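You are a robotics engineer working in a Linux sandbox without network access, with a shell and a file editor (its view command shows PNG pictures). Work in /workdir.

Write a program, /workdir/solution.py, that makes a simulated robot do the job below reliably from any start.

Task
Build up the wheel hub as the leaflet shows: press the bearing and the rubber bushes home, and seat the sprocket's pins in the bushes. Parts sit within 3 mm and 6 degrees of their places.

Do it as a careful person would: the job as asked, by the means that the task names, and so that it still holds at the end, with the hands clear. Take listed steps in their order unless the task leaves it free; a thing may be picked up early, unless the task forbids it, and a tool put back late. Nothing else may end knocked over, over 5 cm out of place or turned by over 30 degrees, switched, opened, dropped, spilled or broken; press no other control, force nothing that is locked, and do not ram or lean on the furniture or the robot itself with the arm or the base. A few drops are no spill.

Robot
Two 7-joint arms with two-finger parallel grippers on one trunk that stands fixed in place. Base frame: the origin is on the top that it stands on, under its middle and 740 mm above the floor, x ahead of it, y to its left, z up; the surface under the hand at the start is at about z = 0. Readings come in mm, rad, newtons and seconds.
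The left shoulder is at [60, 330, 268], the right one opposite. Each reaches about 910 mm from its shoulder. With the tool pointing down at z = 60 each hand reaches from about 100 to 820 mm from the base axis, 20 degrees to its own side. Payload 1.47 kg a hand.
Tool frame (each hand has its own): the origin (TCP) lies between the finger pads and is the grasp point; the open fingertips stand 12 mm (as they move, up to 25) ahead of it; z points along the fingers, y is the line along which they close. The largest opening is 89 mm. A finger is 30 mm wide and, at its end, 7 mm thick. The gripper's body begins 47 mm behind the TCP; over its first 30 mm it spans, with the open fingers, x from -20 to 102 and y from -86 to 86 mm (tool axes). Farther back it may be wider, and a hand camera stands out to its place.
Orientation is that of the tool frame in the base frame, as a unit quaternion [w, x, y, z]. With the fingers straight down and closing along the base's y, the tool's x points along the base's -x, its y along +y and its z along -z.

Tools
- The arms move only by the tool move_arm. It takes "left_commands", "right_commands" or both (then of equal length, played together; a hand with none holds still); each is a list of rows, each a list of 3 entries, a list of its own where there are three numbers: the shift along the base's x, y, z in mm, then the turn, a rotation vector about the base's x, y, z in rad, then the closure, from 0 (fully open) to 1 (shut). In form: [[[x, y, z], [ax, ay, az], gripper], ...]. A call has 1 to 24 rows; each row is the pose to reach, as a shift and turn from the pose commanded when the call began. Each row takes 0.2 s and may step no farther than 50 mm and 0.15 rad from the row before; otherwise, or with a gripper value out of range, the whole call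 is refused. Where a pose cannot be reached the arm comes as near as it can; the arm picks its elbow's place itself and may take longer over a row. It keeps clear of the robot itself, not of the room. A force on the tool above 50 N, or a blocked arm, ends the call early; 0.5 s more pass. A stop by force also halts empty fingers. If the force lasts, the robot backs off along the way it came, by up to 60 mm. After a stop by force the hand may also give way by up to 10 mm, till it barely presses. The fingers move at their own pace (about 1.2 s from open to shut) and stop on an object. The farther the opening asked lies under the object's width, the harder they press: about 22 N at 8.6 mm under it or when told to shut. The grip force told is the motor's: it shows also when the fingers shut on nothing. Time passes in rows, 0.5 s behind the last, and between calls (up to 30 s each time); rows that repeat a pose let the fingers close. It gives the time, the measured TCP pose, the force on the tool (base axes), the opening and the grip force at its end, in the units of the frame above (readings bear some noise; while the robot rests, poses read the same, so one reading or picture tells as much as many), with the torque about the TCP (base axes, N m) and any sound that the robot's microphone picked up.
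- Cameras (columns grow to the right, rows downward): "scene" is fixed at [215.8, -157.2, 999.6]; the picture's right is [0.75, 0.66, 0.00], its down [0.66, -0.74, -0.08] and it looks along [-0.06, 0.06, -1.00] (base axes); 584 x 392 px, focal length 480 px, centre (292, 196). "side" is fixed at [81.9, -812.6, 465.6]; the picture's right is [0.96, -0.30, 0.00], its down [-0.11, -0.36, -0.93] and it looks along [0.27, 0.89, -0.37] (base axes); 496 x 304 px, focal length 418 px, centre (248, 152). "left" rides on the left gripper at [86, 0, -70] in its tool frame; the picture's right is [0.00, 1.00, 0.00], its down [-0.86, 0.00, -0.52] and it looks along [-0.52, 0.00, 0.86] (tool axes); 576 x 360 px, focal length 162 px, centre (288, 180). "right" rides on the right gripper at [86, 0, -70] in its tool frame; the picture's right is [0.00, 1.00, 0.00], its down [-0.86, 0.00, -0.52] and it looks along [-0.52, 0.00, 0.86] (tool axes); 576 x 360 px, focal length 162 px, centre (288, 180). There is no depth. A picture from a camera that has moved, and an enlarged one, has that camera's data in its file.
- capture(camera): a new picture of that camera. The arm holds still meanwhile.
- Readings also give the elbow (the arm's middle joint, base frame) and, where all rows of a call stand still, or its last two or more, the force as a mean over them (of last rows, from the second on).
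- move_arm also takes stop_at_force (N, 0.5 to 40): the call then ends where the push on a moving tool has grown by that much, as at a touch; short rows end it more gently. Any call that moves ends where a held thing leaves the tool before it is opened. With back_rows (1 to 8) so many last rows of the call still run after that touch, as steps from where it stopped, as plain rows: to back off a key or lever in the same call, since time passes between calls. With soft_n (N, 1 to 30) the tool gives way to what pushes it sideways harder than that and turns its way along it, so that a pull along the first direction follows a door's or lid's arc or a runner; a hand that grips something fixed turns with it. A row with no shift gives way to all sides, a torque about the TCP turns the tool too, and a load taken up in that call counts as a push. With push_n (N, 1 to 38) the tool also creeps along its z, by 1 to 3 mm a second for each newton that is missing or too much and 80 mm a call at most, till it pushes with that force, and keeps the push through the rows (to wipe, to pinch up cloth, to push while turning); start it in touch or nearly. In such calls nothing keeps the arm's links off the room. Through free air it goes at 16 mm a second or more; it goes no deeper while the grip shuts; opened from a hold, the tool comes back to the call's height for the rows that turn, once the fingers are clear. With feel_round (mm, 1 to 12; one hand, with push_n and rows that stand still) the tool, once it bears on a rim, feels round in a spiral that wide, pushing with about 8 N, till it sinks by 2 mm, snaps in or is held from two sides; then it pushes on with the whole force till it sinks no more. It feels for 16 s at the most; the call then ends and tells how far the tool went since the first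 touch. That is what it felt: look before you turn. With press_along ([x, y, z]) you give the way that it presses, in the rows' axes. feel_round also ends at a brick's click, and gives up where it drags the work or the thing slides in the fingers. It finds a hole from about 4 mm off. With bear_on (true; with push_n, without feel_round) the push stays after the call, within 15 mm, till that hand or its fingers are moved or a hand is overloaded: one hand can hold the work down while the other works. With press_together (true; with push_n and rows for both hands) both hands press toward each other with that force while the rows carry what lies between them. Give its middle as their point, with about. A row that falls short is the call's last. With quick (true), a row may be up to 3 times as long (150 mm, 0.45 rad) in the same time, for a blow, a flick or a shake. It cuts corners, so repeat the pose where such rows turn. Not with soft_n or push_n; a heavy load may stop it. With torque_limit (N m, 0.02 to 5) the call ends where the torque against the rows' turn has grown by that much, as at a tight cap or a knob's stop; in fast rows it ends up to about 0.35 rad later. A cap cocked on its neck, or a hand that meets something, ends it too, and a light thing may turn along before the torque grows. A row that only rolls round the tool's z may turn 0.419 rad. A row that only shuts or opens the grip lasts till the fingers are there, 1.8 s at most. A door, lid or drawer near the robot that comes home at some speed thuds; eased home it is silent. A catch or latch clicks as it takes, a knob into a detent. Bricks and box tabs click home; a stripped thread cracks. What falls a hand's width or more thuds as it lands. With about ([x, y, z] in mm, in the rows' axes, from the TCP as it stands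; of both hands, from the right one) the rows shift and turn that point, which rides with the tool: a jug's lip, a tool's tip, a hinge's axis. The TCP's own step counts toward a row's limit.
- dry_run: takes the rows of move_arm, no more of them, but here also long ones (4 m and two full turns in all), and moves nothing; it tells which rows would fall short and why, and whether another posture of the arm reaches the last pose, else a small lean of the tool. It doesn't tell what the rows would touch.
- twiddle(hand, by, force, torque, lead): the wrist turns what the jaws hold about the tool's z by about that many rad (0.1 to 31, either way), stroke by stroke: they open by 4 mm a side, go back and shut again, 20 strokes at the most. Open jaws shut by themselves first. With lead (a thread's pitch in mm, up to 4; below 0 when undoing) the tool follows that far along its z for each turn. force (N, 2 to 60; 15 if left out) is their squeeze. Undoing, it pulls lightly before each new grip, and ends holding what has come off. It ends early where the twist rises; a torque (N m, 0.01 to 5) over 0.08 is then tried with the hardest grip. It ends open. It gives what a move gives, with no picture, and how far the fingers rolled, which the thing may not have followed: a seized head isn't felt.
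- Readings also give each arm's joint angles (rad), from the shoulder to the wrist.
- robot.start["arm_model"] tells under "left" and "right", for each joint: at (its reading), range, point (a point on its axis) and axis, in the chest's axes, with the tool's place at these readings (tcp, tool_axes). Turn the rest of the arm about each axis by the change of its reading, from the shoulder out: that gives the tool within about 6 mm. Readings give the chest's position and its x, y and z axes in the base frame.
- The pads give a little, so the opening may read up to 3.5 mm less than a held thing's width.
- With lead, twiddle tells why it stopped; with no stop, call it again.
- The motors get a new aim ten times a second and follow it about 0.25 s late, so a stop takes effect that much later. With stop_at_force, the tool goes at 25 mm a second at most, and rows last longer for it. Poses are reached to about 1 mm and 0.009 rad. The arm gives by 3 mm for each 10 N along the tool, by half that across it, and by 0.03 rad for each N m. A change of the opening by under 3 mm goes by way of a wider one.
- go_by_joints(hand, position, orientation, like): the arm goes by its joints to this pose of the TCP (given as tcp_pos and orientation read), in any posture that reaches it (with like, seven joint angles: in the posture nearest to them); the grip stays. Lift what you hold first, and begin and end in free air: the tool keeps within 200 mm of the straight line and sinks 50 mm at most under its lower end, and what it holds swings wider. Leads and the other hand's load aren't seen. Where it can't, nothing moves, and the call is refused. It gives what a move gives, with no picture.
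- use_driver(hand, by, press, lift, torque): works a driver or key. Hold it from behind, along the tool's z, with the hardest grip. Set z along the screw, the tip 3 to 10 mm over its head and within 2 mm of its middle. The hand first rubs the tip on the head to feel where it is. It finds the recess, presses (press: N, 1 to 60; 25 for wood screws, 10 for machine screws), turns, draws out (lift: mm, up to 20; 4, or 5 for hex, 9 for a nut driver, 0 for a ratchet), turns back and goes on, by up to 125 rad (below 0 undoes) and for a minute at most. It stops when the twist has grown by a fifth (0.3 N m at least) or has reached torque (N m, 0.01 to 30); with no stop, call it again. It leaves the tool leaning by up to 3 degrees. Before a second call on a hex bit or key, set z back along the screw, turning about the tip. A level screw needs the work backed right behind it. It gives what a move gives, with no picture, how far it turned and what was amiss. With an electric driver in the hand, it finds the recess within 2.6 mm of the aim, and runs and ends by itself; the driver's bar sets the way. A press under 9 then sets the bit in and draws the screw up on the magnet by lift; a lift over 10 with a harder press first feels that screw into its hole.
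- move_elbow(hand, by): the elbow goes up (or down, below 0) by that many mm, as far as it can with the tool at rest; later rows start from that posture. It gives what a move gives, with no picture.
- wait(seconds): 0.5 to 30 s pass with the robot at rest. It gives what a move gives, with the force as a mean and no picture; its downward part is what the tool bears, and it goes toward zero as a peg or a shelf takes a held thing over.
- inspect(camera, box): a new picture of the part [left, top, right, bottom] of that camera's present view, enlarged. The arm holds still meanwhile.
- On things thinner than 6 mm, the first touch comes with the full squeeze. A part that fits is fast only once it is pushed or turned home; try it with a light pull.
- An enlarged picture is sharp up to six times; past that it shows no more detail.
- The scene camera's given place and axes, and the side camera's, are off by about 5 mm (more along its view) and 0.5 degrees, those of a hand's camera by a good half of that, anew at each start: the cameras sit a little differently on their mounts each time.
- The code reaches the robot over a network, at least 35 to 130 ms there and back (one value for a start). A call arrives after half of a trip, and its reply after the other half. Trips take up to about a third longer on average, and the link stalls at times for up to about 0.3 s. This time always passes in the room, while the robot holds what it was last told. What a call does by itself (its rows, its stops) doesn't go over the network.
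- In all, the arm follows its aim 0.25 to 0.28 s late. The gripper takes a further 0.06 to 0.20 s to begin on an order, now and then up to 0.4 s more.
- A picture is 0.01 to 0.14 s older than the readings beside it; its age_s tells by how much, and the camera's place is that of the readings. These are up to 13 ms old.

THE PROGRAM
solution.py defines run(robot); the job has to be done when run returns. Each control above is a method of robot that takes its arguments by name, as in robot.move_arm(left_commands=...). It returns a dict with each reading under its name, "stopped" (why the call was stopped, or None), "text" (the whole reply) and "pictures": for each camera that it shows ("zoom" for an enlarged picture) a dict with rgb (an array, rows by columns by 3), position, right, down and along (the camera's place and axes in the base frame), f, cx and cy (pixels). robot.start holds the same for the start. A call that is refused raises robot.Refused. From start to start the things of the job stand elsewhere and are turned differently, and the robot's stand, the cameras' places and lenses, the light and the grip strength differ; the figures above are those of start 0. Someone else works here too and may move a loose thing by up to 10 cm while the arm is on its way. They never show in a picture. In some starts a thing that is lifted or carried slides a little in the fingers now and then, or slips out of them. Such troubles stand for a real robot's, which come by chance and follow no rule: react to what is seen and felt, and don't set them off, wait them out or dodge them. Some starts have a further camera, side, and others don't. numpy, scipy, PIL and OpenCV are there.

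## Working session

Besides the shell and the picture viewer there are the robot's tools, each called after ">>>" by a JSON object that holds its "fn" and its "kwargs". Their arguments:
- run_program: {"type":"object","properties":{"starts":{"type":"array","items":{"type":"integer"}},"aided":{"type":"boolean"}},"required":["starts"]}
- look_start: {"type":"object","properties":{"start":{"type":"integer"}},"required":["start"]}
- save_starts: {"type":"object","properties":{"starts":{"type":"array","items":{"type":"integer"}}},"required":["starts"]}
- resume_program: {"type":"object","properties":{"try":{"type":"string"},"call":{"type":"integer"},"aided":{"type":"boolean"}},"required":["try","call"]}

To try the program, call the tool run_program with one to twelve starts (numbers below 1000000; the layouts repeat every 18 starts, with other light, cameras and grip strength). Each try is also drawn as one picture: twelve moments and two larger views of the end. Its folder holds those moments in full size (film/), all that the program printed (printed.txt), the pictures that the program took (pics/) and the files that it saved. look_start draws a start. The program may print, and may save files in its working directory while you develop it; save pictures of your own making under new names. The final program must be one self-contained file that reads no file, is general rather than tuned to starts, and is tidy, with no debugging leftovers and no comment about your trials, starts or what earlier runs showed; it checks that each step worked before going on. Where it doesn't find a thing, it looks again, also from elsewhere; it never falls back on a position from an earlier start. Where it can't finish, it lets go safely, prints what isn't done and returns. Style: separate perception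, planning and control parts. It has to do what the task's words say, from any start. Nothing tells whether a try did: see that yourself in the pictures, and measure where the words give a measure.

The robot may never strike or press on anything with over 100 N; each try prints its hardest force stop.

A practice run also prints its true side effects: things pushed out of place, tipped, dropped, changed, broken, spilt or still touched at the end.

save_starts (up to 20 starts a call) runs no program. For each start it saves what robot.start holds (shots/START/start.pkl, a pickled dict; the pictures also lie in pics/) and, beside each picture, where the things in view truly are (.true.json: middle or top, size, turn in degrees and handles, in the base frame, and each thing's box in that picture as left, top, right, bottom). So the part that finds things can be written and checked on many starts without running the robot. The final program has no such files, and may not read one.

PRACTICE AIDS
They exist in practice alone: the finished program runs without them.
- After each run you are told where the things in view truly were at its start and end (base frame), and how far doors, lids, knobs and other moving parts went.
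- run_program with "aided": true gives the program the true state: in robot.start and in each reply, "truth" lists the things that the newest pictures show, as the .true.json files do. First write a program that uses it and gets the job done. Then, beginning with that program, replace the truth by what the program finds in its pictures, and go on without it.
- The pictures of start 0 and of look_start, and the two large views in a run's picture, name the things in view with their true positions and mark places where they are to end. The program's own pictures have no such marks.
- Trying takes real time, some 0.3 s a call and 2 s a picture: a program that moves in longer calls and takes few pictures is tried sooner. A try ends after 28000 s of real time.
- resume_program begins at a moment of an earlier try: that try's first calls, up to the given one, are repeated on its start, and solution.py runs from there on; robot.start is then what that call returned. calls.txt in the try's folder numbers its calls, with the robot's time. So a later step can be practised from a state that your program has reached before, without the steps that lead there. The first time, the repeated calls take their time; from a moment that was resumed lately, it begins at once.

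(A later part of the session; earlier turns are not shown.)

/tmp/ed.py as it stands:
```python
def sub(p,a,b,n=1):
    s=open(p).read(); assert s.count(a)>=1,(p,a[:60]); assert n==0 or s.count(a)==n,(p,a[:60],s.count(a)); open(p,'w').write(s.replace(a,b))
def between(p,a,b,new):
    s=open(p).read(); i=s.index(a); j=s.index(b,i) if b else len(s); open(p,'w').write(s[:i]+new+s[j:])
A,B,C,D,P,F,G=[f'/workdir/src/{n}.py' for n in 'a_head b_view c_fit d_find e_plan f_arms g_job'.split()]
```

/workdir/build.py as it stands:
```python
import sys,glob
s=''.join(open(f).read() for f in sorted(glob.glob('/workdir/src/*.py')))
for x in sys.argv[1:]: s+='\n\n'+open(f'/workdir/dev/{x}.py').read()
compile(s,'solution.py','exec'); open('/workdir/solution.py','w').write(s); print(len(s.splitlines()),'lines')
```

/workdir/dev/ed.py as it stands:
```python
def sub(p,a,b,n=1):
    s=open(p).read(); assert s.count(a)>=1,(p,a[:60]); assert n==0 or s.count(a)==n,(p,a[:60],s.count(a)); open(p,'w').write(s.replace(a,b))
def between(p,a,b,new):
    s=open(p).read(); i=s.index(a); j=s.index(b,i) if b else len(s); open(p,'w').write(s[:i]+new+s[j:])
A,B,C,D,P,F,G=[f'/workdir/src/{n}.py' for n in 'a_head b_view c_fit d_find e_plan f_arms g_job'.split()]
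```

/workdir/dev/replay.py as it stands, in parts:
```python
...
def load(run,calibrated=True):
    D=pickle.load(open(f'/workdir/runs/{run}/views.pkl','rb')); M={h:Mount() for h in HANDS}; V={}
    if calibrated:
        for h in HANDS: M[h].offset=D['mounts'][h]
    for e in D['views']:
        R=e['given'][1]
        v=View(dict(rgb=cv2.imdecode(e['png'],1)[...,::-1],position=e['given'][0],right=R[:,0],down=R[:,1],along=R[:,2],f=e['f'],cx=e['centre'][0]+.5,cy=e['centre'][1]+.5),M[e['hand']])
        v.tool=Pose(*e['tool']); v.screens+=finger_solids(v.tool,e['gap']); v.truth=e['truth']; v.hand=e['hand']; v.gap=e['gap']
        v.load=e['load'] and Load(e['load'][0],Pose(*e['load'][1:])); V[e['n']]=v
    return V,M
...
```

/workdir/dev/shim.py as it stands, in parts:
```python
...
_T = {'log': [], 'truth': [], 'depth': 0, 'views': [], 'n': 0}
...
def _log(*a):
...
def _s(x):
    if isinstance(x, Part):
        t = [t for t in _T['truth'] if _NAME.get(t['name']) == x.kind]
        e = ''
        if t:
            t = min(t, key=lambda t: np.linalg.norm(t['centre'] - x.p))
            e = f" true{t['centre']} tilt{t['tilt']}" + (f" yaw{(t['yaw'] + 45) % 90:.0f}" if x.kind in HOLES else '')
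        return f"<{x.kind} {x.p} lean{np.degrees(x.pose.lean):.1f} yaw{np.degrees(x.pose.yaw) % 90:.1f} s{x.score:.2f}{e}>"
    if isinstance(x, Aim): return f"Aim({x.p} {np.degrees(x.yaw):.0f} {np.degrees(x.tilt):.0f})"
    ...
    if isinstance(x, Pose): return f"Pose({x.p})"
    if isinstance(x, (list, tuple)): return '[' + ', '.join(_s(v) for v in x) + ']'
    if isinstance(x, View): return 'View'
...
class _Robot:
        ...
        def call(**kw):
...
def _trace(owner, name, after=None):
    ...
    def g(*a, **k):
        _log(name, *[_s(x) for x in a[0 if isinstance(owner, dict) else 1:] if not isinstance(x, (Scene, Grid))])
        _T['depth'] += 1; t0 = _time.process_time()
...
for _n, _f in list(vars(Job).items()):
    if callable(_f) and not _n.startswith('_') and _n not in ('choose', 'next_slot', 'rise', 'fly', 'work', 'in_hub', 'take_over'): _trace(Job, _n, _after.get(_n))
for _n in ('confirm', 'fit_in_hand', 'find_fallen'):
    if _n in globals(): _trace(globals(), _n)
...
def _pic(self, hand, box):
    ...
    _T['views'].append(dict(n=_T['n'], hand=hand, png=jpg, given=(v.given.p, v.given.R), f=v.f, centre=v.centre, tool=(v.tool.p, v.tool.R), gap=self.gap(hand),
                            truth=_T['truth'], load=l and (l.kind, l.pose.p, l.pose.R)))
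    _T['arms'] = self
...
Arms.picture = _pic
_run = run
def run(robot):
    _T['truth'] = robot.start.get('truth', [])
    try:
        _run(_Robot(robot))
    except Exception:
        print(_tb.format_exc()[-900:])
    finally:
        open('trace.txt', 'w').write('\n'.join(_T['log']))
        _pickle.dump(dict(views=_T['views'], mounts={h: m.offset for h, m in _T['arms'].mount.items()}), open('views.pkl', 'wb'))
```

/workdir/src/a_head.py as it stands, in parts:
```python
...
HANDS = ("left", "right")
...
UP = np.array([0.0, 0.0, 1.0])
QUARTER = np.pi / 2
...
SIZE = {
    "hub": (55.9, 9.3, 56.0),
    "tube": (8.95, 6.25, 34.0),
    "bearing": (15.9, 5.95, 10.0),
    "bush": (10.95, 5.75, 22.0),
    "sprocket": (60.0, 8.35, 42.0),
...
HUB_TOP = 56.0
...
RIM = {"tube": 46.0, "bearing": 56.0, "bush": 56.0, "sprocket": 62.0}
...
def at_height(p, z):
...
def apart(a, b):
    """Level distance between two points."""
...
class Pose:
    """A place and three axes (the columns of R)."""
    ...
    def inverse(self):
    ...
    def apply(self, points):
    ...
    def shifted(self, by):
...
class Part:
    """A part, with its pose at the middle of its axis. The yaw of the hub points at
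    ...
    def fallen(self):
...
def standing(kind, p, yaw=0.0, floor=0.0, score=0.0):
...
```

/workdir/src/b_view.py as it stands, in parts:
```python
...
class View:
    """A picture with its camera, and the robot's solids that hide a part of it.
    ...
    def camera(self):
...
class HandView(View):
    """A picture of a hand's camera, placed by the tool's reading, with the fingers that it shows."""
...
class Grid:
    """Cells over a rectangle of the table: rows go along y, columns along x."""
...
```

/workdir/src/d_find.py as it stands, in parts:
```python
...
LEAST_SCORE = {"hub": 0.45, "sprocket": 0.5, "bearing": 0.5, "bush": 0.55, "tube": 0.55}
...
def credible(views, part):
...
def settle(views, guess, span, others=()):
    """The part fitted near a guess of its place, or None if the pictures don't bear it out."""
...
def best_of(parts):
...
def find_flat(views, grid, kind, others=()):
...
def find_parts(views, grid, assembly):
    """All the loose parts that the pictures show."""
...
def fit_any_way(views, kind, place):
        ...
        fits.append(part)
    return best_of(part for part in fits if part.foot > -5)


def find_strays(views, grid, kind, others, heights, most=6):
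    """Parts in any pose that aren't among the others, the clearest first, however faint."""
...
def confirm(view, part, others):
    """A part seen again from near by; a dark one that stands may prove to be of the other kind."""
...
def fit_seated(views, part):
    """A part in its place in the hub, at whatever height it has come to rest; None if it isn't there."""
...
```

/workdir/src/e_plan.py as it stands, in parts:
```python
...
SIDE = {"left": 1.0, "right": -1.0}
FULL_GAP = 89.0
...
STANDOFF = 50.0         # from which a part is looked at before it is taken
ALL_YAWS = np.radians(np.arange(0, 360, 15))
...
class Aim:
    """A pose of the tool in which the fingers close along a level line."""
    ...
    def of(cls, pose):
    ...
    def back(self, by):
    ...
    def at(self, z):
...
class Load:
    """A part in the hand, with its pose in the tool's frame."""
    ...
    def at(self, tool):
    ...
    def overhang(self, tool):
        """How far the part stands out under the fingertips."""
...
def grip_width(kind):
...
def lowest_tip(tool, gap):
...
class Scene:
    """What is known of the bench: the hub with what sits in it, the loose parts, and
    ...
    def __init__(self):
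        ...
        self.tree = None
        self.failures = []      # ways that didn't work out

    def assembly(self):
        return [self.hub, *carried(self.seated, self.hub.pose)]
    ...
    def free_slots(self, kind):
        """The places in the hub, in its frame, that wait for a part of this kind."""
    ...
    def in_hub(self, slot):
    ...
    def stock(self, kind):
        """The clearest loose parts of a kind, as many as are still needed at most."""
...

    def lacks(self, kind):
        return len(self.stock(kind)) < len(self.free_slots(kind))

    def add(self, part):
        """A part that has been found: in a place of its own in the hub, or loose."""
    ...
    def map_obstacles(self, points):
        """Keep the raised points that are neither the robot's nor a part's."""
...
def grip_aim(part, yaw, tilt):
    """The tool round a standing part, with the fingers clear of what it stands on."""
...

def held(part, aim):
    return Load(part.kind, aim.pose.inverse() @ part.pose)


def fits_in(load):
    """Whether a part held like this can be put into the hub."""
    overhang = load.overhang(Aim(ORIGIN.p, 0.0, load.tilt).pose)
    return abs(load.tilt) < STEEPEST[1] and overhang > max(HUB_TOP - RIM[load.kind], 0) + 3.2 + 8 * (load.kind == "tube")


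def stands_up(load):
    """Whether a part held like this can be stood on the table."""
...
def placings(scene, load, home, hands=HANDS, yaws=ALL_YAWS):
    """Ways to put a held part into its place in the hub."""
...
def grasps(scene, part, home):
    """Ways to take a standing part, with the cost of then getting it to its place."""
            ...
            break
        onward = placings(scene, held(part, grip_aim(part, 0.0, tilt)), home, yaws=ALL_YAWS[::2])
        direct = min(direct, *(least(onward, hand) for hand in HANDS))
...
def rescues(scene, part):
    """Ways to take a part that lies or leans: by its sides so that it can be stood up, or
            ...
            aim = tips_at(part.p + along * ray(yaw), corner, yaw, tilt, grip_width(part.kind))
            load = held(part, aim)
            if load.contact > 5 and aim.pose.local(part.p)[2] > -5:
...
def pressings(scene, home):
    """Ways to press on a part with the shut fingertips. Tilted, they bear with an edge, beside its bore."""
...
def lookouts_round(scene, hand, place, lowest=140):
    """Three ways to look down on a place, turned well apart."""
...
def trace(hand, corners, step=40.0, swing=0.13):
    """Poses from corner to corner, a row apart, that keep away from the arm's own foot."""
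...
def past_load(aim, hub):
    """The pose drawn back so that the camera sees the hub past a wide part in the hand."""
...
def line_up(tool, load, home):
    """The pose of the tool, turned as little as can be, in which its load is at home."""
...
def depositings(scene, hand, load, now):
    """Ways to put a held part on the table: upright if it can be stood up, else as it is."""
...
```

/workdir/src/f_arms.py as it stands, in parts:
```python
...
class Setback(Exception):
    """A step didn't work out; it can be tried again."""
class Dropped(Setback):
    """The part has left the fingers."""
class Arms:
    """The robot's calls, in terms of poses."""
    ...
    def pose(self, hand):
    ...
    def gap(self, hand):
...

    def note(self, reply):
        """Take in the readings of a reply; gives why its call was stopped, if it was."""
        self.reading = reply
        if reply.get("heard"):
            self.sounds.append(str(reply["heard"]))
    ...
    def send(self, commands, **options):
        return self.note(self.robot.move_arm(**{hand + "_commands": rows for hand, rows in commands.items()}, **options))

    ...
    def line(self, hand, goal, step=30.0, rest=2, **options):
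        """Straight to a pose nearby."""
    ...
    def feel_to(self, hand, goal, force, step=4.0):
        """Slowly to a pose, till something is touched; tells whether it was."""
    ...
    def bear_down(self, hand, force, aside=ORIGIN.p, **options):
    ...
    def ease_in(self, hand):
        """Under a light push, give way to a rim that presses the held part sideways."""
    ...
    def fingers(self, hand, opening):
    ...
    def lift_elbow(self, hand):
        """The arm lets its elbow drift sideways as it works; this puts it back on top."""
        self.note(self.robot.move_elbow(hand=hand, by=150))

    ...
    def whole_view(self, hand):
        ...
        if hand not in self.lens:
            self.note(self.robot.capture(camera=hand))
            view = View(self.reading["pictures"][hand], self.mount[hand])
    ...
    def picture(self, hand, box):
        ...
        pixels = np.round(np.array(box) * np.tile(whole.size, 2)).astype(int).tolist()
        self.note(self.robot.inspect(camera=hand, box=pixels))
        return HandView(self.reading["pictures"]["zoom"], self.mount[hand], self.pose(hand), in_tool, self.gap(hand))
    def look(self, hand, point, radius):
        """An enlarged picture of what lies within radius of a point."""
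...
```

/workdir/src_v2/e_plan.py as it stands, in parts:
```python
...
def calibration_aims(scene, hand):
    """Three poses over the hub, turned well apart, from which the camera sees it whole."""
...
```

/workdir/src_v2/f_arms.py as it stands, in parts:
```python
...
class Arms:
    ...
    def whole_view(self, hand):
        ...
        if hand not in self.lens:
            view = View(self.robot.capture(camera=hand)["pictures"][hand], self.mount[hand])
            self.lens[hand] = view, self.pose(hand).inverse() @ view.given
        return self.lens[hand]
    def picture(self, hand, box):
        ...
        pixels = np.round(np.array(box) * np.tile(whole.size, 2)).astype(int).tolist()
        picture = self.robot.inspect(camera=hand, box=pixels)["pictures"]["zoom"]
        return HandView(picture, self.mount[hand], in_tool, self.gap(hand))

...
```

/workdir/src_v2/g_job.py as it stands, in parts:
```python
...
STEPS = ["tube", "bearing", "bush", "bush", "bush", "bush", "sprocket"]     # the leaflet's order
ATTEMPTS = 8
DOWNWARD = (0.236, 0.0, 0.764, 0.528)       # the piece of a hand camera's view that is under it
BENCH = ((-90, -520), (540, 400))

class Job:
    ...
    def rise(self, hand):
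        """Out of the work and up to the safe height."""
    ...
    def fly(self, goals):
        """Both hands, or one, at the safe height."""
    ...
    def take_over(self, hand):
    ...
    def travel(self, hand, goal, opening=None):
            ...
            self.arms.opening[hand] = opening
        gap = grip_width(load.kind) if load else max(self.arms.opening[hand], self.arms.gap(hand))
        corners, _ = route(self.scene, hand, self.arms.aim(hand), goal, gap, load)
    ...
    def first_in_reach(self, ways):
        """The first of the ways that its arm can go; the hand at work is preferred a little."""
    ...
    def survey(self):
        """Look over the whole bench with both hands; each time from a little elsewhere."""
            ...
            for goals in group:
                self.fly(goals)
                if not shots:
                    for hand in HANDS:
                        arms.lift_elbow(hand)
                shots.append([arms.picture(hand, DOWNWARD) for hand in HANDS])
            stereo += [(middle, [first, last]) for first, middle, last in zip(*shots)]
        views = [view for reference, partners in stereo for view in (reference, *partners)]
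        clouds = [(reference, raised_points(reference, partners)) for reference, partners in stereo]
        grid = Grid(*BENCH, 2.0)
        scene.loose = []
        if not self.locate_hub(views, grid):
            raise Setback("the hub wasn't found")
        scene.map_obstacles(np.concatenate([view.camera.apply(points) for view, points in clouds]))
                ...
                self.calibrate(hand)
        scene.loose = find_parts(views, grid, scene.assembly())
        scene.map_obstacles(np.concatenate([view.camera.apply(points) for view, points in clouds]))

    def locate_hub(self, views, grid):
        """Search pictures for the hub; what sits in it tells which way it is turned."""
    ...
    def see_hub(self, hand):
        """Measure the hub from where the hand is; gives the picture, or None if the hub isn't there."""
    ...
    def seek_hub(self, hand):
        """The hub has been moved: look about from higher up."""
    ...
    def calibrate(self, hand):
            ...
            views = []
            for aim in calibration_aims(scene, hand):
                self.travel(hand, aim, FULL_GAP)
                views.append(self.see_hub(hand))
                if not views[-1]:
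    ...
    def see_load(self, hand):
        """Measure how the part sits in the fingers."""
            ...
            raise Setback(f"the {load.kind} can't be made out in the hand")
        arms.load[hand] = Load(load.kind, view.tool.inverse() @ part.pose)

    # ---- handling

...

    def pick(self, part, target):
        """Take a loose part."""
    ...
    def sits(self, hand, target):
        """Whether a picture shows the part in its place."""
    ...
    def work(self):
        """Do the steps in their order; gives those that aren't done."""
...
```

```bash
cd /workdir && cat > /tmp/e2.py <<'E'
from ed import *
sub(P,'overhang > max(HUB_TOP - RIM[load.kind], 0) + 3.2 + 8 * (load.kind == "tube")','overhang > (17.0 if load.kind == "tube" else 3.2)')
sub(P,'''        self.failures = []      # ways that didn't work out
''','''        self.failures = []      # ways that didn't work out
        self.searched = []      # places where a close look found nothing
''')
sub(P,'''    def lacks(self, kind):''','''    def doubted(self, parts):
        """The parts, the clearest first; one counts for less where a close look has found nothing."""
        parts = [replace(part, score=part.score - 0.15 * sum(apart(part.p, place) < 12 for place in self.searched)) for part in parts]
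        return sorted(parts, key=lambda part: -part.score)

    def lacks(self, kind):''')
between(F,'    def note(self, reply):','        if reply.get("heard")','''    def call(self, tool, **arguments):
        """One call, whose readings are kept; gives why it was stopped, if it was."""
        try:
            reply = self.reading = getattr(self.robot, tool)(**arguments)
        except self.robot.Refused as refusal:
            raise Setback(f"{tool} was refused: {refusal}") from refusal
''')
sub(F,'self.note(self.robot.move_arm(**{hand + "_commands": rows for hand, rows in commands.items()}, **options))','self.call("move_arm", **{hand + "_commands": rows for hand, rows in commands.items()}, **options)')
sub(F,'self.note(self.robot.move_elbow(hand=hand, by=150))','self.call("move_elbow", hand=hand, by=150)')
sub(F,'self.note(self.robot.capture(camera=hand))','self.call("capture", camera=hand)')
sub(F,'self.note(self.robot.inspect(camera=hand, box=pixels))','self.call("inspect", camera=hand, box=pixels)')
sub(G,'BENCH = ((-90, -520), (540, 400))','BENCH = Grid((-90, -520), (540, 400), 2.0)\nSTRAY_HEIGHTS = (8.0, 14.0, 21.0, 29.0, 52.0, 60.0, 67.0, 74.0)       # of the middle of a part that has fallen')
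sub(G,'gap = grip_width(load.kind) if load else','gap = load.width if load else')
sub(G,'''        grid = Grid(*BENCH, 2.0)
        scene.loose = []
        if not self.locate_hub(views, grid):
''','''        scene.loose = []
        if not self.locate_hub(views, BENCH) and not scene.hub:
''')
sub(G,'''        scene.loose = find_parts(views, grid, scene.assembly())
        scene.map_obstacles(np.concatenate([view.camera.apply(points) for view, points in clouds]))
''','''        found = scene.doubted(find_parts(views, BENCH, scene.assembly()))
        scene.loose = [part for part in found if part.score > LEAST_SCORE[part.kind]]
        scene.map_obstacles(np.concatenate([view.camera.apply(points) for view, points in clouds]))
        return views
''')
sub(G,'''            for aim in calibration_aims(scene, hand):
                self.travel(hand, aim, FULL_GAP)
''','''            for way in lookouts_round(scene, hand, scene.hub.p):
                self.travel(hand, way.aim, FULL_GAP)
''')
between(G,'    # ---- handling','    def pick(self','''    def sits(self, hand, slot):
        """Whether a picture shows the part in its place."""
        home = self.scene.in_hub(slot)
        return bool(fit_seated([self.arms.look(hand, at_height(home.p, home.top), SIZE[home.kind][0] + 14)], home))

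    def look_round(self, place, lowest):
        """Pictures of a place from three sides, by the hand that gets there best."""
        tours = filter(None, (lookouts_round(self.scene, hand, place, lowest) for hand in HANDS))
        views = []
        for way in min(tours, key=lambda tour: sum(way.cost for way in tour) + (tour[0].hand != self.hand), default=()):
            self.take_over(way.hand)
            self.travel(way.hand, way.aim, FULL_GAP)
            views.append(self.arms.look(way.hand, at_height(place, 25), 95))
        return views

    def examine(self, kind, place):
        """Look closely for a part near a place, whatever its pose."""
        scene, views = self.scene, []
        for _ in range(2):
            views += self.look_round(place, 180 if kind == "sprocket" else 140)
            if views and apart(place, scene.hub.p) < 60:
                scene.hub = settle(views, scene.hub, 8) or scene.hub
                scene.seated += [slot for slot in scene.free_slots(kind) if fit_seated(views, scene.in_hub(slot))]
            if not scene.lacks(kind):
                return
            strays = find_strays(views, Grid(place - 110, place + 110, 1.5), kind, scene.parts(), STRAY_HEIGHTS)
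            part = credible(views, best_of(strays))
            if not part:
                scene.searched.append(place)
                return
            if apart(part.p, place) < 45:
                break
            place = part.p
        scene.add(part)

    def gather(self, kind):
        """Find the parts of a kind: those that stand on the table, then any that have fallen."""
        scene = self.scene
        views = self.survey()
        if scene.lacks(kind):
            strays = scene.doubted(find_strays(views, BENCH, kind, scene.parts(), STRAY_HEIGHTS[1:2], 14))[:3]
            for suspect in sorted(strays + [replace(scene.hub, score=0.5)], key=lambda part: -part.score):
                if scene.lacks(kind):
                    self.examine(kind, suspect.p)

    # ---- handling

    def choose(self, kind):
        """The part to take next: one that has fallen, else the nearest to the hand at work."""
        return max(self.scene.stock(kind), default=None,
                   key=lambda part: (part.fallen or part.foot > 3, SIDE[self.hand or "left"] * part.p[1]))

''')
between(G,'    def pick(self','def run(robot)','''    def pick(self, part, slot):
        """Take a loose part."""
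        arms, scene = self.arms, self.scene
        way = self.first_in_reach(rescues(scene, part) if part.fallen else grasps(scene, part, scene.in_hub(slot)))
        if not way:
            scene.loose.remove(part)
            scene.searched.append(part.p)
            raise Setback(f"neither hand can take the {part.kind}")
        hand = way.hand
        self.travel(hand, way.aim.back(STANDOFF), way.gap)
        view = arms.look(hand, part.p, SIZE[part.kind][0] + 22)
        scene.loose.remove(part)
        seen = confirm(view, part, scene.parts())
        if seen:
            scene.loose.append(seen)
        else:
            self.examine(part.kind, part.p)
        if not seen or seen.kind != part.kind:
            raise Setback(f"the {part.kind} isn't where it was")
        aim = Aim.of(seen.pose @ part.pose.inverse() @ way.aim.pose)
        arms.settle(hand, aim.back(STANDOFF - 15).pose, 1.0)
        if arms.feel_to(hand, aim.pose, 6):
            arms.line(hand, aim.back(STANDOFF).pose)
            raise Setback(f"the fingers met something on their way to the {part.kind}")
        arms.settle(hand, aim.pose, 1.0)
        load = held(seen, arms.pose(hand))
        arms.fingers(hand, 0.0)
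        scene.loose.remove(seen)
        if abs(arms.gap(hand) - load.width + 0.5) > 2.5:
            arms.fingers(hand, way.gap)
            arms.line(hand, aim.back(STANDOFF).pose)
            raise Setback(f"the fingers didn't close on the {part.kind}")
        arms.load[hand] = Load(part.kind, Pose(load.pose.p * [1, 0, 1], load.pose.R))
        arms.line(hand, aim.back(STANDOFF).pose, 15.0, rest=0)

    def put_down(self, hand):
        """Put the held part on a free spot of the table; gives it as it was let go."""
        arms, scene = self.arms, self.scene
        load = arms.load[hand]
        way = self.first_in_reach(depositings(scene, hand, load, arms.aim(hand)))
        if not way:
            raise Setback(f"there is no room to put the {load.kind} down")
        aim = way.aim
        self.travel(hand, aim.at(aim.p[2] + 25))
        arms.feel_to(hand, aim.at(aim.p[2] + 4).pose, 4)
        arms.feel_to(hand, aim.at(aim.p[2] - 1.5).pose, 2.5, step=1.0)
        part = load.at(arms.pose(hand))
        arms.load[hand] = None
        arms.fingers(hand, way.gap)
        arms.line(hand, aim.back(STANDOFF).pose, 15.0, rest=0)
        return part

    def set_aside(self, hand):
        """Put the held part down so that it can be taken anew."""
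        part = self.put_down(hand)
        if part.fallen:
            self.examine(part.kind, part.p)
        else:
            self.scene.loose.append(standing(part.kind, part.p, part.pose.yaw, score=1.0))

    def hover(self, hand, slot):
        """Bring the held part over its place in the hub and measure both; tells whether the hand can put it there."""
        arms, scene = self.arms, self.scene
        for _ in range(3):
            load, home = arms.load[hand], scene.in_hub(slot)
            yaws = ALL_YAWS
            if load.kind == "sprocket":
                yaws = home.pose.yaw - load.at(Aim(home.p, 0.0, load.tilt).pose).pose.yaw + QUARTER * np.arange(4)
            way = self.first_in_reach(placings(scene, load, home, [hand], yaws))
            if not way:
                return False
            aim = load.aim(home.p + (max(RIM[load.kind], HUB_TOP) + 28 - home.foot) * UP, way.aim.yaw, way.aim.tilt)
            self.travel(hand, past_load(aim, scene.hub) if load.kind == "sprocket" else aim)
            if not self.see_hub(hand):
                self.seek_hub(hand)
            elif apart(scene.in_hub(slot).p, home.p) < 15:
                if load.kind == "sprocket":
                    self.travel(hand, aim)
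                self.see_load(hand)
                return fits_in(arms.load[hand])
        raise Setback("the hub couldn't be measured")

    def insert(self, hand, slot):
        """Lower the held part into its place as far as the fingers allow."""
        arms, scene = self.arms, self.scene
        load, home = arms.load[hand], scene.in_hub(slot)
        kind = load.kind
        lined_up = line_up(arms.pose(hand), load, home)

        def with_foot_at(z):
            return lined_up.shifted((z - home.foot) * UP)

        def foot():
            return load.at(arms.pose(hand)).foot

        deepest = max(home.foot, HUB_TOP + 1.5 - load.overhang(lined_up))
        entered = min(RIM[kind] - 1.5, max(deepest + 2.5, RIM[kind] - 6))
        over = max(RIM[kind], HUB_TOP)
        arms.settle(hand, with_foot_at(over + 6))
        touched = arms.feel_to(hand, with_foot_at(deepest - 3 * (kind == "sprocket")), 3, step=2.0)
        if foot() > deepest + 2 or kind == "bearing" and (touched or foot() > entered):
            arms.ease_in(hand)
        if foot() > entered:
            arms.bear_down(hand, 4, feel_round=3)
        if foot() > entered or not (touched if kind == "sprocket" else self.see_hub(hand) and apart(scene.in_hub(slot).p, home.p) < 4):
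            arms.line(hand, with_foot_at(over + 28), 10.0)
            raise Setback(f"the {kind} didn't go in")

    def let_go(self, hand):
        arms = self.arms
        load, arms.load[hand] = arms.load[hand], None
        arms.fingers(hand, load.width + 12)
        arms.line(hand, arms.pose(hand).shifted(40 * UP), 15.0, rest=0)

    def bring(self, kind, index):
        """Fetch a part and leave it in its place in the hub."""
        arms, scene = self.arms, self.scene
        for _ in range(5):
            if not any(arms.load.values()):
                if not scene.hub or scene.lacks(kind):
                    self.gather(kind)
                if len(scene.seated) > index:
                    return
                if not self.choose(kind):
                    raise Setback(f"no {kind} was found")
                self.pick(self.choose(kind), scene.free_slots(kind)[0])
            hand, slot = self.hand, scene.free_slots(kind)[0]
            if self.hover(hand, slot):
                self.insert(hand, slot)
                self.let_go(hand)
                if not self.sits(hand, slot):
                    raise Setback(f"the {kind} isn't seen in its place")
                scene.seated.append(slot)
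                return
            self.set_aside(hand)
        raise Setback(f"the {kind} couldn't be brought to the hub")

    def press_home(self, slot):
        """Press on a part with the shut fingertips; tells whether its top then is where it belongs."""
        arms = self.arms
        home = self.scene.in_hub(slot)
        way = self.first_in_reach(pressings(self.scene, home))
        if not way:
            raise Setback(f"neither hand can press on the {home.kind}")
        hand, aim = way.hand, way.aim
        self.travel(hand, aim.at(aim.p[2] + 34), 0.0)
        arms.fingers(hand, 0.0)
        arms.settle(hand, aim.at(aim.p[2] + 18).pose, 1.0)
        touched = arms.feel_to(hand, aim.at(aim.p[2] - 4).pose, 4, step=2.0)
        proud = lowest_tip(arms.pose(hand), 0) - home.top
        for force in (15, 15, 28) if touched else ():
            arms.feel_to(hand, aim.at(aim.p[2] + max(proud - 20, -3 - force / 2)).pose, force, step=1.0)
            proud = lowest_tip(arms.pose(hand), 0) - home.top
            if proud < 1.0:
                break
        arms.line(hand, aim.at(aim.p[2] + 45).pose, 15.0)
        return touched and proud < 1.8 and self.sits(hand, slot)

    def do_step(self, index):
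        kind, seated = STEPS[index], self.scene.seated
        if len(seated) <= index:
            self.bring(kind, index)
        if kind != "tube" and not self.press_home(seated[index]):
            del seated[index]
            raise Setback(f"the {kind} isn't home")

    def withdraw(self):
        """Put down whatever is held, and take the hands clear."""
        for hand in HANDS:
            if self.arms.load[hand]:
                self.put_down(hand)
            self.rise(hand)

    def persist(self, action, *arguments):
        """Try something till it works, each time by another way if there is one; tells whether it did."""
        for _ in range(ATTEMPTS):
            self.way = None
            try:
                action(*arguments)
                return True
            except Setback as setback:
                print(f"Setback: {setback}")
                self.scene.failures += filter(None, [self.way])
        return False


''')
between(G,'def run(robot)',None,'''def run(robot):
    job = Job(robot)
    done = 0
    while done < len(STEPS) and job.persist(job.do_step, done):
        done += 1
    job.persist(job.withdraw)
    print("Not done: " + ", ".join(STEPS[done:]) if STEPS[done:] else "The hub is built up.")
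''')
sub(P,'''def held(part, aim):
    return Load(part.kind, aim.pose.inverse() @ part.pose)''','''def held(part, tool):
    return Load(part.kind, tool.inverse() @ part.pose)''')
sub(P,'held(part, grip_aim(part, 0.0, tilt))','held(part, grip_aim(part, 0.0, tilt).pose)')
sub(P,'load = held(part, aim)','load = held(part, aim.pose)')
sub(G,'arms.load[hand] = Load(load.kind, view.tool.inverse() @ part.pose)','arms.load[hand] = held(part, view.tool)')
E
cd dev && python3 /tmp/e2.py 2>&1 | tail -3; cp /tmp/ed.py /workdir/dev/ed.py; cd /workdir; python3 - <<'E'
p='dev/shim.py'; s=open(p).read()
s=s.replace("('choose', 'next_slot', 'rise', 'fly', 'work', 'in_hub', 'take_over')","('choose', 'rise', 'fly', 'persist', 'take_over')")
s=s.replace("('confirm', 'fit_in_hand', 'find_fallen')","('confirm', 'fit_in_hand', 'find_strays', 'fit_seated')")
s=s.replace("if not isinstance(x, (Scene, Grid))])","if not isinstance(x, (Scene, Grid, list))])")
s=s.replace("""    if isinstance(x, (list, tuple)): return '['""","""    if isinstance(x, list) and x and isinstance(x[0], View): return f'{len(x)} views'
    if isinstance(x, (list, tuple)): return '['""")
s=s.replace("truth=_T['truth'], load=","scene=_T['scene'](), truth=_T['truth'], load=")
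s=s.replace("_run = run\n","""_init = Job.__init__
def _init2(self, robot):
    _init(self, robot); _T['job'] = self
    _T['scene'] = lambda: [(p.kind, p.p, p.pose.R) for p in self.scene.parts()]
Job.__init__ = _init2
_run = run
""")
open(p,'w').write(s)
p='dev/replay.py'; s=open(p).read()
s=s.replace("V[e['n']]=v","v.parts=[Part(k,Pose(p,R)) for k,p,R in e.get('scene',[])]; V[e['n']]=v")
open(p,'w').write(s)
E
cat > /tmp/c.py <<'E'
import sys; sys.path.insert(0,'/workdir/dev')
from replay import *
np.set_printoptions(precision=1,suppress=True)
V,M=load('011_start4'); ns=sorted(V); W=[V[n] for n in ns[-12:]]
t0=time.time(); hub=find_flat(W,BENCH,'hub'); P=find_parts(W,BENCH,[hub]); print([(p.kind,p.p,round(p.score,2)) for p in P],time.time()-t0)
t0=time.time(); S=find_strays(W,BENCH,'tube',[hub]+P,(14,),14); print([(p.p,round(np.degrees(p.pose.lean)),round(p.score,2)) for p in S],time.time()-t0)
sc=Scene(); sc.hub=hub; sc.loose=P+S[:1]
t0=time.time(); R=rescues(sc,S[0]); print(len(R),time.time()-t0)
for w in R[:6]:
    l=held(S[0],w.aim.pose); print(round(w.cost,1),w.hand,w.aim.p,np.degrees([w.aim.yaw,w.aim.tilt,l.tilt]),w.gap,l.contact,stands_up(l))
l=held(S[0],R[0].aim.pose); sc.loose=P
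for w in depositings(sc,R[0].hand,l,R[0].aim)[:4]: print(round(w.cost,1),w.hand,w.aim.p,np.degrees([w.aim.yaw,w.aim.tilt]))
E
python3 /tmp/c.py
```

```text
[('sprocket', array([ 212.6, -285.2,   21. ]), 0.86), ('bearing', array([190.6, 125.9,   5. ]), 0.91), ('bush', array([246.2, 205.4,  11. ]), 0.85), ('bush', array([135.9, 160.1,  11. ]), 0.84), ('bush', array([347.7,  -4.8,  11. ]), 0.8), ('bush', array([ 227.5, -147.1,   11. ]), 0.77)] 17.53641676902771
[(array([248. ,  54.5,  11.7]), 81, 0.72), (array([512.8, 373.8,  38.8]), 20, 0.52), (array([510.9, 298.3,  48.7]), 22, 0.48), (array([510.5, 369. ,  22.3]), 24, 0.36), (array([ -8.7, 303.9,  14.3]), 16, 0.35), (array([330.1, 354.3,  15.1]), 76, 0.15)] 9.280079126358032
144 3.0913472175598145
5.5 left [253.1  65.5  34.8] [ 65.3  35.  -64.1] 35.9 10.5 True
5.6 left [253.9  67.3  34.8] [ 65.3  35.  -64.1] 35.9 9.5 True
5.7 right [253.1  65.5  34.8] [ 65.3  35.  -64.1] 35.9 10.5 True
5.8 right [253.9  67.3  34.8] [ 65.3  35.  -64.1] 35.9 9.5 True
6.3 left [253.1  65.5  34.8] [ 65.3  35.  -64.1] 25.9 10.5 True
6.5 right [253.1  65.5  34.8] [ 65.3  35.  -64.1] 25.9 10.5 TrueTraceback (most recent call last):
  File "/tmp/c.py", line 12, in <module>
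    for w in depositings(sc,R[0].hand,l,R[0].aim)[:4]: print(round(w.cost,1),w.hand,w.aim.p,np.degrees([w.aim.yaw,w.aim.tilt]))
             ~~~~~~~~~~~^^^^^^^^^^^^^^^^^^^^^^^^^
  File "/workdir/src/e_plan.py", line 454, in depositings
    for tilt in [load.tilt] * stands_up(load) + [now.tilt]:
                ~~~~~~~~~~~~^~~~~~~~~~~~~~~~~
TypeError: can't multiply sequence by non-int of type 'numpy.bool'
```

```bash
cd /workdir && cat > /tmp/e3.py <<'E'
from ed import *
sub(P,'for tilt in [load.tilt] * stands_up(load) + [now.tilt]:','for tilt in (load.tilt, now.tilt) if stands_up(load) else (now.tilt,):')
sub(D,'return best_of(part for part in fits if part.foot > -5)','return best_of(part for part in fits if part.foot > -5 and np.linalg.norm(part.p - place) < 16)')
E
(cd dev && python3 /tmp/e3.py); python3 /tmp/c.py | tail -4
cat > dev/drop.py <<'E'
# ---- practice only: let each part go once on its way
_D = {'done': set(), 'at': None, 'rng': None}
_DROP = dict(kinds=('tube', 'bearing', 'bush', 'sprocket'), span=(0.3, 7.5), share=1.0)
_send = Arms.send
def _send2(self, commands, **options):
    job = _T['job']; hand = job.hand; load = hand and self.load[hand]
    if _D['rng'] is None: _D['rng'] = np.random.default_rng(int(abs(self.robot.start['left_tcp_pos'][0] * 1000 + self.robot.start['pictures']['left']['rgb'].sum())))
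    key = len(job.scene.seated)
    if not load: _D['at'] = None
    elif key not in _D['done'] and load.kind in _DROP['kinds']:
        _D['done'].add(key)
        if _D['rng'].random() < _DROP['share']: _D['at'] = self.reading['t'] + _D['rng'].uniform(*_DROP['span']); _D['t0'] = self.reading['t']
    if load and _D['at'] and not options and hand in commands:
        rows = commands[hand]; k = max(0, int((_D['at'] - self.reading['t']) / 0.2) - 2)
        if k < len(rows):
            _D['at'] = None
            rows = [[a, b, g if i < k else 1 - (load.width + 14) / 89] for i, (a, b, g) in enumerate(rows[:k + 5])]
            rows += [rows[-1]] * 2 if len(rows) < k + 3 else []
            before = self.pose(hand); p = load.at(Pose(before.p + rows[min(k + 2, len(rows) - 1)][0], before.R)).p
            self.reading = self.robot.move_arm(**{hand + '_commands': rows[:24]})
            self.reading = self.robot.move_arm(**{hand + '_commands': [[[0, 0, 0], [0, 0, 0], 1.0]] * 2})
            _log('TESTDROP', load.kind, p, f'hubdist {apart(p, job.scene.hub.p):.0f}')
            self.load[hand] = None
            raise Dropped(f'test drop of {load.kind} at z{p[2]:.0f}, {apart(p, job.scene.hub.p):.0f} from hub')
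    return _send(self, commands, **options)
Arms.send = _send2
E
python3 build.py shim drop
```

```text
5.7 left [295.  129.7  25.4] [-90.  -64.1]
5.7 left [301.4 128.9  25.4] [-105.   -64.1]
5.8 left [307.4 126.4  25.4] [-120.   -64.1]
6.2 left [348.6 113.9  25.4] [-75.  -64.1]
1972 lines
```

>>> {"fn": "run_program", "kwargs": {"starts": [0,8], "aided": true}}

```text
start 0: the program crashed; ended at 5 s after 5 calls; force stops 0; side effects: none; picture: runs/013_start0/film.png
truly, at the start (base frame, mm): wheel hub middle [279.0, -41.0, 28.0], turned 176.0 degrees; spacer tube middle [108.0, -96.0, 17.0], turned -124.0 degrees; sprocket middle [313.0, -244.0, 21.0], turned 10.0 degrees; wheel bearing middle [271.0, 196.0, 5.0], turned 150.0 degrees; rubber bush middle [245.0, 66.0, 11.0], turned 102.0 degrees; rubber bush middle [162.0, 37.0, 11.0], turned 110.0 degrees; rubber bush middle [155.0, -25.0, 11.0], turned 102.0 degrees; rubber bush middle [101.0, 85.0, 11.0], turned -36.0 degrees; wheel hub leaflet middle [519.0, 25.0, 133.0], turned -84.0 degrees; rusty spring middle [415.0, 285.0, 59.0], turned -90.0 degrees; blue shroud middle [330.0, 285.0, 39.0], turned -90.0 degrees; new spring middle [385.0, 370.0, 59.0], turned -90.0 degrees; carburettor leaflet middle [464.0, -540.0, 133.0], turned -90.0 degrees; top eye middle [245.0, 300.0, 21.0], turned -90.0 degrees; brass float middle [235.0, -415.0, 18.0], turned -90.0 degrees; spring guide middle [310.0, 370.0, 9.0], turned -90.0 degrees
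truly, at the end (base frame, mm): wheel hub middle [279.0, -41.0, 28.0], turned 176.0 degrees; spacer tube middle [108.0, -96.0, 17.0], turned -124.0 degrees; sprocket middle [313.0, -244.0, 21.0], turned 10.0 degrees; wheel bearing middle [271.0, 196.0, 5.0], turned 150.0 degrees; rubber bush middle [245.0, 66.0, 11.0], turned 102.0 degrees; rubber bush middle [162.0, 37.0, 11.0], turned 110.0 degrees; rubber bush middle [155.0, -25.0, 11.0], turned 102.0 degrees; rubber bush middle [101.0, 85.0, 11.0], turned -36.0 degrees; wheel hub leaflet middle [519.0, 25.0, 133.0], turned -84.0 degrees; rusty spring middle [415.0, 285.0, 59.0], turned -90.0 degrees; blue shroud middle [330.0, 285.0, 39.0], turned -90.0 degrees; new spring middle [385.0, 370.0, 59.0], turned -90.0 degrees; top eye middle [245.0, 300.0, 21.0], turned -90.0 degrees; carburettor leaflet middle [464.0, -540.0, 133.0], turned -90.0 degrees; spring guide middle [310.0, 370.0, 9.0], turned -90.0 degrees; damper leaflet middle [584.0, 485.0, 133.0], turned -90.0 degrees
   ~~~~~~~~~~~^^^^^^
  File "solution.py", line 1902, in g
    r = f(*a, **k)
  File "solution.py", line 1644, in gather
    views = self.survey()
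  File "solution.py", line 1902, in g
    r = f(*a, **k)
  File "solution.py", line 1526, in survey
    shots.append([arms.picture(hand, DOWNWARD) for hand in HANDS])
                  ~~~~~~~~~~~~^^^^^^^^^^^^^^^^
  File "solution.py", line 1922, in _pic
    v = _picture(self, hand, box)
  File "solution.py", line 1423, in picture
    whole, in_tool = self.whole_view(hand)
                     ~~~~~~~~~~~~~~~^^^^^^
  File "solution.py", line 1418, in whole_view
    self.lens[hand] = view, self.pose(hand).inverse() @ view.given
                            ~~~~~~~~~^^^^^^
  File "solution.py", line 1312, in pose
    w, x, y, z = self.reading[hand + "_orientation"]
                 ~~~~~~~~~~~~^^^^^^^^^^^^^^^^^^^^^^^
KeyError: 'left_orientation'

Traceback (most recent call last):
  File "solution.py", line 1944, in run
    _pickle.dump(dict(views=_T['views'], mounts={h: m.offset for h, m in _T['arms'].mount.items()}), open('views.pkl', 'wb'))
                                                                         ~~^^^^^^^^
KeyError: 'arms'

start 8: the program crashed; ended at 5 s after 5 calls; force stops 0; side effects: none; picture: runs/013_start8/film.png
truly, at the start (base frame, mm): wheel hub middle [145.0, -62.0, 28.0], turned 23.0 degrees; spacer tube middle [269.0, 47.0, 17.0], turned -142.0 degrees; sprocket middle [239.0, -247.0, 21.0], turned -141.0 degrees; wheel bearing middle [164.0, 177.0, 5.0], turned 160.0 degrees; rubber bush middle [379.0, 226.0, 11.0], turned 38.0 degrees; rubber bush middle [216.0, 149.0, 11.0], turned -3.0 degrees; rubber bush middle [172.0, 67.0, 11.0], turned 115.0 degrees; rubber bush middle [326.0, -119.0, 11.0], turned 75.0 degrees; wheel hub leaflet middle [563.0, 5.0, 133.0], turned -104.0 degrees; rusty spring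 middle [415.0, 285.0, 59.0], turned -90.0 degrees; blue shroud middle [330.0, 285.0, 39.0], turned -90.0 degrees; brass float middle [235.0, -415.0, 18.0], turned -90.0 degrees; carburettor leaflet middle [464.0, -540.0, 133.0], turned -90.0 degrees; new spring middle [385.0, 370.0, 59.0], turned -90.0 degrees; top eye middle [245.0, 300.0, 21.0], turned -90.0 degrees; float chamber lid middle [150.0, -415.0, 17.0], turned -90.0 degrees
truly, at the end (base frame, mm): wheel hub middle [145.0, -62.0, 28.0], turned 23.0 degrees; spacer tube middle [269.0, 47.0, 17.0], turned -142.0 degrees; sprocket middle [239.0, -247.0, 21.0], turned -141.0 degrees; wheel bearing middle [164.0, 177.0, 5.0], turned 160.0 degrees; rubber bush middle [379.0, 226.0, 11.0], turned 38.0 degrees; rubber bush middle [216.0, 149.0, 11.0], turned -3.0 degrees; rubber bush middle [172.0, 67.0, 11.0], turned 115.0 degrees; rubber bush middle [326.0, -119.0, 11.0], turned 75.0 degrees; wheel hub leaflet middle [563.0, 5.0, 133.0], turned -104.0 degrees; rusty spring middle [415.0, 285.0, 59.0], turned -90.0 degrees; blue shroud middle [330.0, 285.0, 39.0], turned -90.0 degrees; new spring middle [385.0, 370.0, 59.0], turned -90.0 degrees; top eye middle [245.0, 300.0, 21.0], turned -90.0 degrees; carburettor leaflet middle [464.0, -540.0, 133.0], turned -90.0 degrees; spring guide middle [310.0, 370.0, 9.0], turned -90.0 degrees; damper leaflet middle [584.0, 485.0, 133.0], turned -90.0 degrees
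   ~~~~~~~~~~~^^^^^^
  File "solution.py", line 1902, in g
    r = f(*a, **k)
  File "solution.py", line 1644, in gather
    views = self.survey()
  File "solution.py", line 1902, in g
    r = f(*a, **k)
  File "solution.py", line 1526, in survey
    shots.append([arms.picture(hand, DOWNWARD) for hand in HANDS])
                  ~~~~~~~~~~~~^^^^^^^^^^^^^^^^
  File "solution.py", line 1922, in _pic
    v = _picture(self, hand, box)
  File "solution.py", line 1423, in picture
    whole, in_tool = self.whole_view(hand)
                     ~~~~~~~~~~~~~~~^^^^^^
  File "solution.py", line 1418, in whole_view
    self.lens[hand] = view, self.pose(hand).inverse() @ view.given
                            ~~~~~~~~~^^^^^^
  File "solution.py", line 1312, in pose
    w, x, y, z = self.reading[hand + "_orientation"]
                 ~~~~~~~~~~~~^^^^^^^^^^^^^^^^^^^^^^^
KeyError: 'left_orientation'

Traceback (most recent call last):
  File "solution.py", line 1944, in run
    _pickle.dump(dict(views=_T['views'], mounts={h: m.offset for h, m in _T['arms'].mount.items()}), open('views.pkl', 'wb'))
                                                                         ~~^^^^^^^^
KeyError: 'arms'
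```

```bash
cd /workdir && cat > /tmp/e3.py <<'E'
from ed import *
sub(F,'''            self.call("capture", camera=hand)
            view = View(self.reading["pictures"][hand], self.mount[hand])
''','''            view = View(self.robot.capture(camera=hand)["pictures"][hand], self.mount[hand])
''')
sub(F,'''        self.call("inspect", camera=hand, box=pixels)
        return HandView(self.reading["pictures"]["zoom"], self.mount[hand]''','''        picture = self.robot.inspect(camera=hand, box=pixels)["pictures"]["zoom"]
        return HandView(picture, self.mount[hand]''')
sub(G,'''                self.fly(goals)
                if not shots:
                    for hand in HANDS:
                        arms.lift_elbow(hand)
''','''                self.fly(goals)
                if not shots:
                    for hand in HANDS:
                        arms.lift_elbow(hand)
                    self.fly(goals)
''')
E
(cd dev && python3 /tmp/e3.py); python3 build.py shim drop
```

```text
1972 lines
```

>>> {"fn": "run_program", "kwargs": {"starts": [0,8], "aided": true}}

```text
start 0: the program ran to its end; ended at 1080 s after 531 calls; force stops 1, the hardest at 50 N; side effects: cb leaflet was pushed out of place; dp leaflet was pushed out of place; picture: runs/014_start0/film.png
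truly, at the start (base frame, mm): wheel hub middle [279.0, -41.0, 28.0], turned 176.0 degrees; spacer tube middle [108.0, -96.0, 17.0], turned -124.0 degrees; sprocket middle [313.0, -244.0, 21.0], turned 10.0 degrees; wheel bearing middle [271.0, 196.0, 5.0], turned 150.0 degrees; rubber bush middle [245.0, 66.0, 11.0], turned 102.0 degrees; rubber bush middle [162.0, 37.0, 11.0], turned 110.0 degrees; rubber bush middle [155.0, -25.0, 11.0], turned 102.0 degrees; rubber bush middle [101.0, 85.0, 11.0], turned -36.0 degrees; wheel hub leaflet middle [519.0, 25.0, 133.0], turned -84.0 degrees; rusty spring middle [415.0, 285.0, 59.0], turned -90.0 degrees; blue shroud middle [330.0, 285.0, 39.0], turned -90.0 degrees; new spring middle [385.0, 370.0, 59.0], turned -90.0 degrees; carburettor leaflet middle [464.0, -540.0, 133.0], turned -90.0 degrees; top eye middle [245.0, 300.0, 21.0], turned -90.0 degrees; brass float middle [235.0, -415.0, 18.0], turned -90.0 degrees; spring guide middle [310.0, 370.0, 9.0], turned -90.0 degrees
truly, at the end (base frame, mm): wheel hub middle [279.0, -41.0, 28.0], turned 176.0 degrees; spacer tube middle [279.0, -41.0, 29.0], turned -105.0 degrees; sprocket middle [313.0, -244.0, 21.0], turned 10.0 degrees; wheel bearing middle [279.0, -41.0, 51.0], turned 149.0 degrees; rubber bush middle [265.0, 71.0, 10.0], turned 115.0 degrees; rubber bush middle [162.0, 37.0, 11.0], turned 110.0 degrees; rubber bush middle [155.0, -25.0, 11.0], turned 102.0 degrees; rubber bush middle [251.0, -67.0, 51.0], turned -40.0 degrees; carburettor body middle [209.0, -540.0, 38.0], turned -90.0 degrees; wheel hub leaflet middle [519.0, 25.0, 133.0], turned -84.0 degrees; brass float middle [235.0, -415.0, 18.0], turned -90.0 degrees; carburettor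 leaflet middle [560.0, -531.0, 133.0], turned -88.0 degrees; float chamber lid middle [150.0, -415.0, 17.0], turned -90.0 degrees; dome nut middle [70.0, -480.0, 8.0], turned -90.0 degrees; blue shroud middle [330.0, 285.0, 39.0], turned -90.0 degrees; rusty spring middle [415.0, 285.0, 59.0], turned -90.0 degrees
Setback: the tube isn't where it was
Setback: test drop of tube at z67, 170 from hub
Setback: test drop of bush at z60, 212 from hub
Setback: test drop of bush at z61, 114 from hub
Setback: the left arm fell short
Setback: the bush isn't home
Setback: the right arm was stopped on its way
Setback: the bush isn't home
Setback: the bush isn't home
Setback: the bush isn't home
Setback: the bush isn't home
Not done: bush, bush, bush, sprocket

start 8: the program ran to its end; ended at 1115 s after 633 calls; force stops 1, the hardest at 50 N; side effects: none; picture: runs/014_start8/film.png
truly, at the start (base frame, mm): wheel hub middle [145.0, -62.0, 28.0], turned 23.0 degrees; spacer tube middle [269.0, 47.0, 17.0], turned -142.0 degrees; sprocket middle [239.0, -247.0, 21.0], turned -141.0 degrees; wheel bearing middle [164.0, 177.0, 5.0], turned 160.0 degrees; rubber bush middle [379.0, 226.0, 11.0], turned 38.0 degrees; rubber bush middle [216.0, 149.0, 11.0], turned -3.0 degrees; rubber bush middle [172.0, 67.0, 11.0], turned 115.0 degrees; rubber bush middle [326.0, -119.0, 11.0], turned 75.0 degrees; wheel hub leaflet middle [563.0, 5.0, 133.0], turned -104.0 degrees; rusty spring middle [415.0, 285.0, 59.0], turned -90.0 degrees; blue shroud middle [330.0, 285.0, 39.0], turned -90.0 degrees; brass float middle [235.0, -415.0, 18.0], turned -90.0 degrees; carburettor leaflet middle [464.0, -540.0, 133.0], turned -90.0 degrees; new spring middle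 [385.0, 370.0, 59.0], turned -90.0 degrees; top eye middle [245.0, 300.0, 21.0], turned -90.0 degrees; float chamber lid middle [150.0, -415.0, 17.0], turned -90.0 degrees
truly, at the end (base frame, mm): wheel hub middle [145.0, -61.0, 28.0], turned 22.0 degrees; spacer tube middle [144.0, -62.0, 29.0], turned -143.0 degrees; sprocket middle [144.0, -62.0, 68.0], turned -158.0 degrees; wheel bearing middle [145.0, -61.0, 51.0], turned -17.0 degrees; rubber bush middle [110.0, -47.0, 51.0], turned 99.0 degrees; rubber bush middle [130.0, -97.0, 51.0], turned -35.0 degrees; rubber bush middle [180.0, -76.0, 51.0], turned 136.0 degrees; rubber bush middle [159.0, -26.0, 51.0], turned 99.0 degrees; carburettor body middle [209.0, -540.0, 38.0], turned -90.0 degrees; carburettor leaflet middle [464.0, -540.0, 133.0], turned -90.0 degrees; brass float middle [235.0, -415.0, 18.0], turned -90.0 degrees; float chamber lid middle [150.0, -415.0, 17.0], turned -90.0 degrees; fuel union middle [70.0, -408.0, 6.0], turned -90.0 degrees
Setback: test drop of tube at z67, 164 from hub
Setback: test drop of bush at z95, 57 from hub
Setback: the fingers didn't close on the bush
Setback: the bush slipped out of the left hand
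Setback: test drop of bush at z73, 38 from hub
Setback: the right arm was stopped on its way
Setback: neither hand can take the bush
Setback: test drop of bush at z95, 38 from hub
Setback: test drop of sprocket at z111, 159 from hub
The hub is built up.
```

```bash
cd /workdir; cat > dev/seg.sh <<'E'
#!/bin/bash
# seg.sh RUN RANGE [width] [exclude]
sed -n "$2p" runs/$1/trace.txt | grep -v -E "${4:-inspect|fit_in_hand}" | sed -E 's/ cpu[0-9.]+//; s/^ +/ /; s/stopped in row ([0-9]+) \((left|right) hand\): /S\1:/; s/the force on the tool changed by as much as was asked; the commanded pose now lies[^{]*/touch /; s/, .press_along.: \[0, 0, -1\]//; s/  +/ /g; s/stop_at_force/saf/; s/ F\[[-0-9. ]{0,16}\]( gap)/\0/' | cut -c1-${3:-190}
E
chmod +x dev/seg.sh; grep -n -E "TESTDROP|!!|fell short|dry " runs/014_start0/trace.txt | sed -E 's/ +/ /g' | uniq -f1 | cut -c1-150 | head -40
```

```text
125: !! Setback("the tube isn't where it was")
145: TESTDROP tube [109.9 -27.3 67.2] hubdist 170
146: !! Dropped('test drop of tube at z67, 170 from hub')
312: TESTDROP bush [110.6 87.7 59.9] hubdist 212
313: !! Dropped('test drop of bush at z60, 212 from hub')
431: TESTDROP bush [244.7 66.8 61.1] hubdist 114
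432: !! Dropped('test drop of bush at z61, 114 from hub')
532: !! Setback('the left arm fell short')
605: !! Setback("the bush isn't home")
648: !! Setback('the right arm was stopped on its way')
722: !! Setback("the bush isn't home")
```

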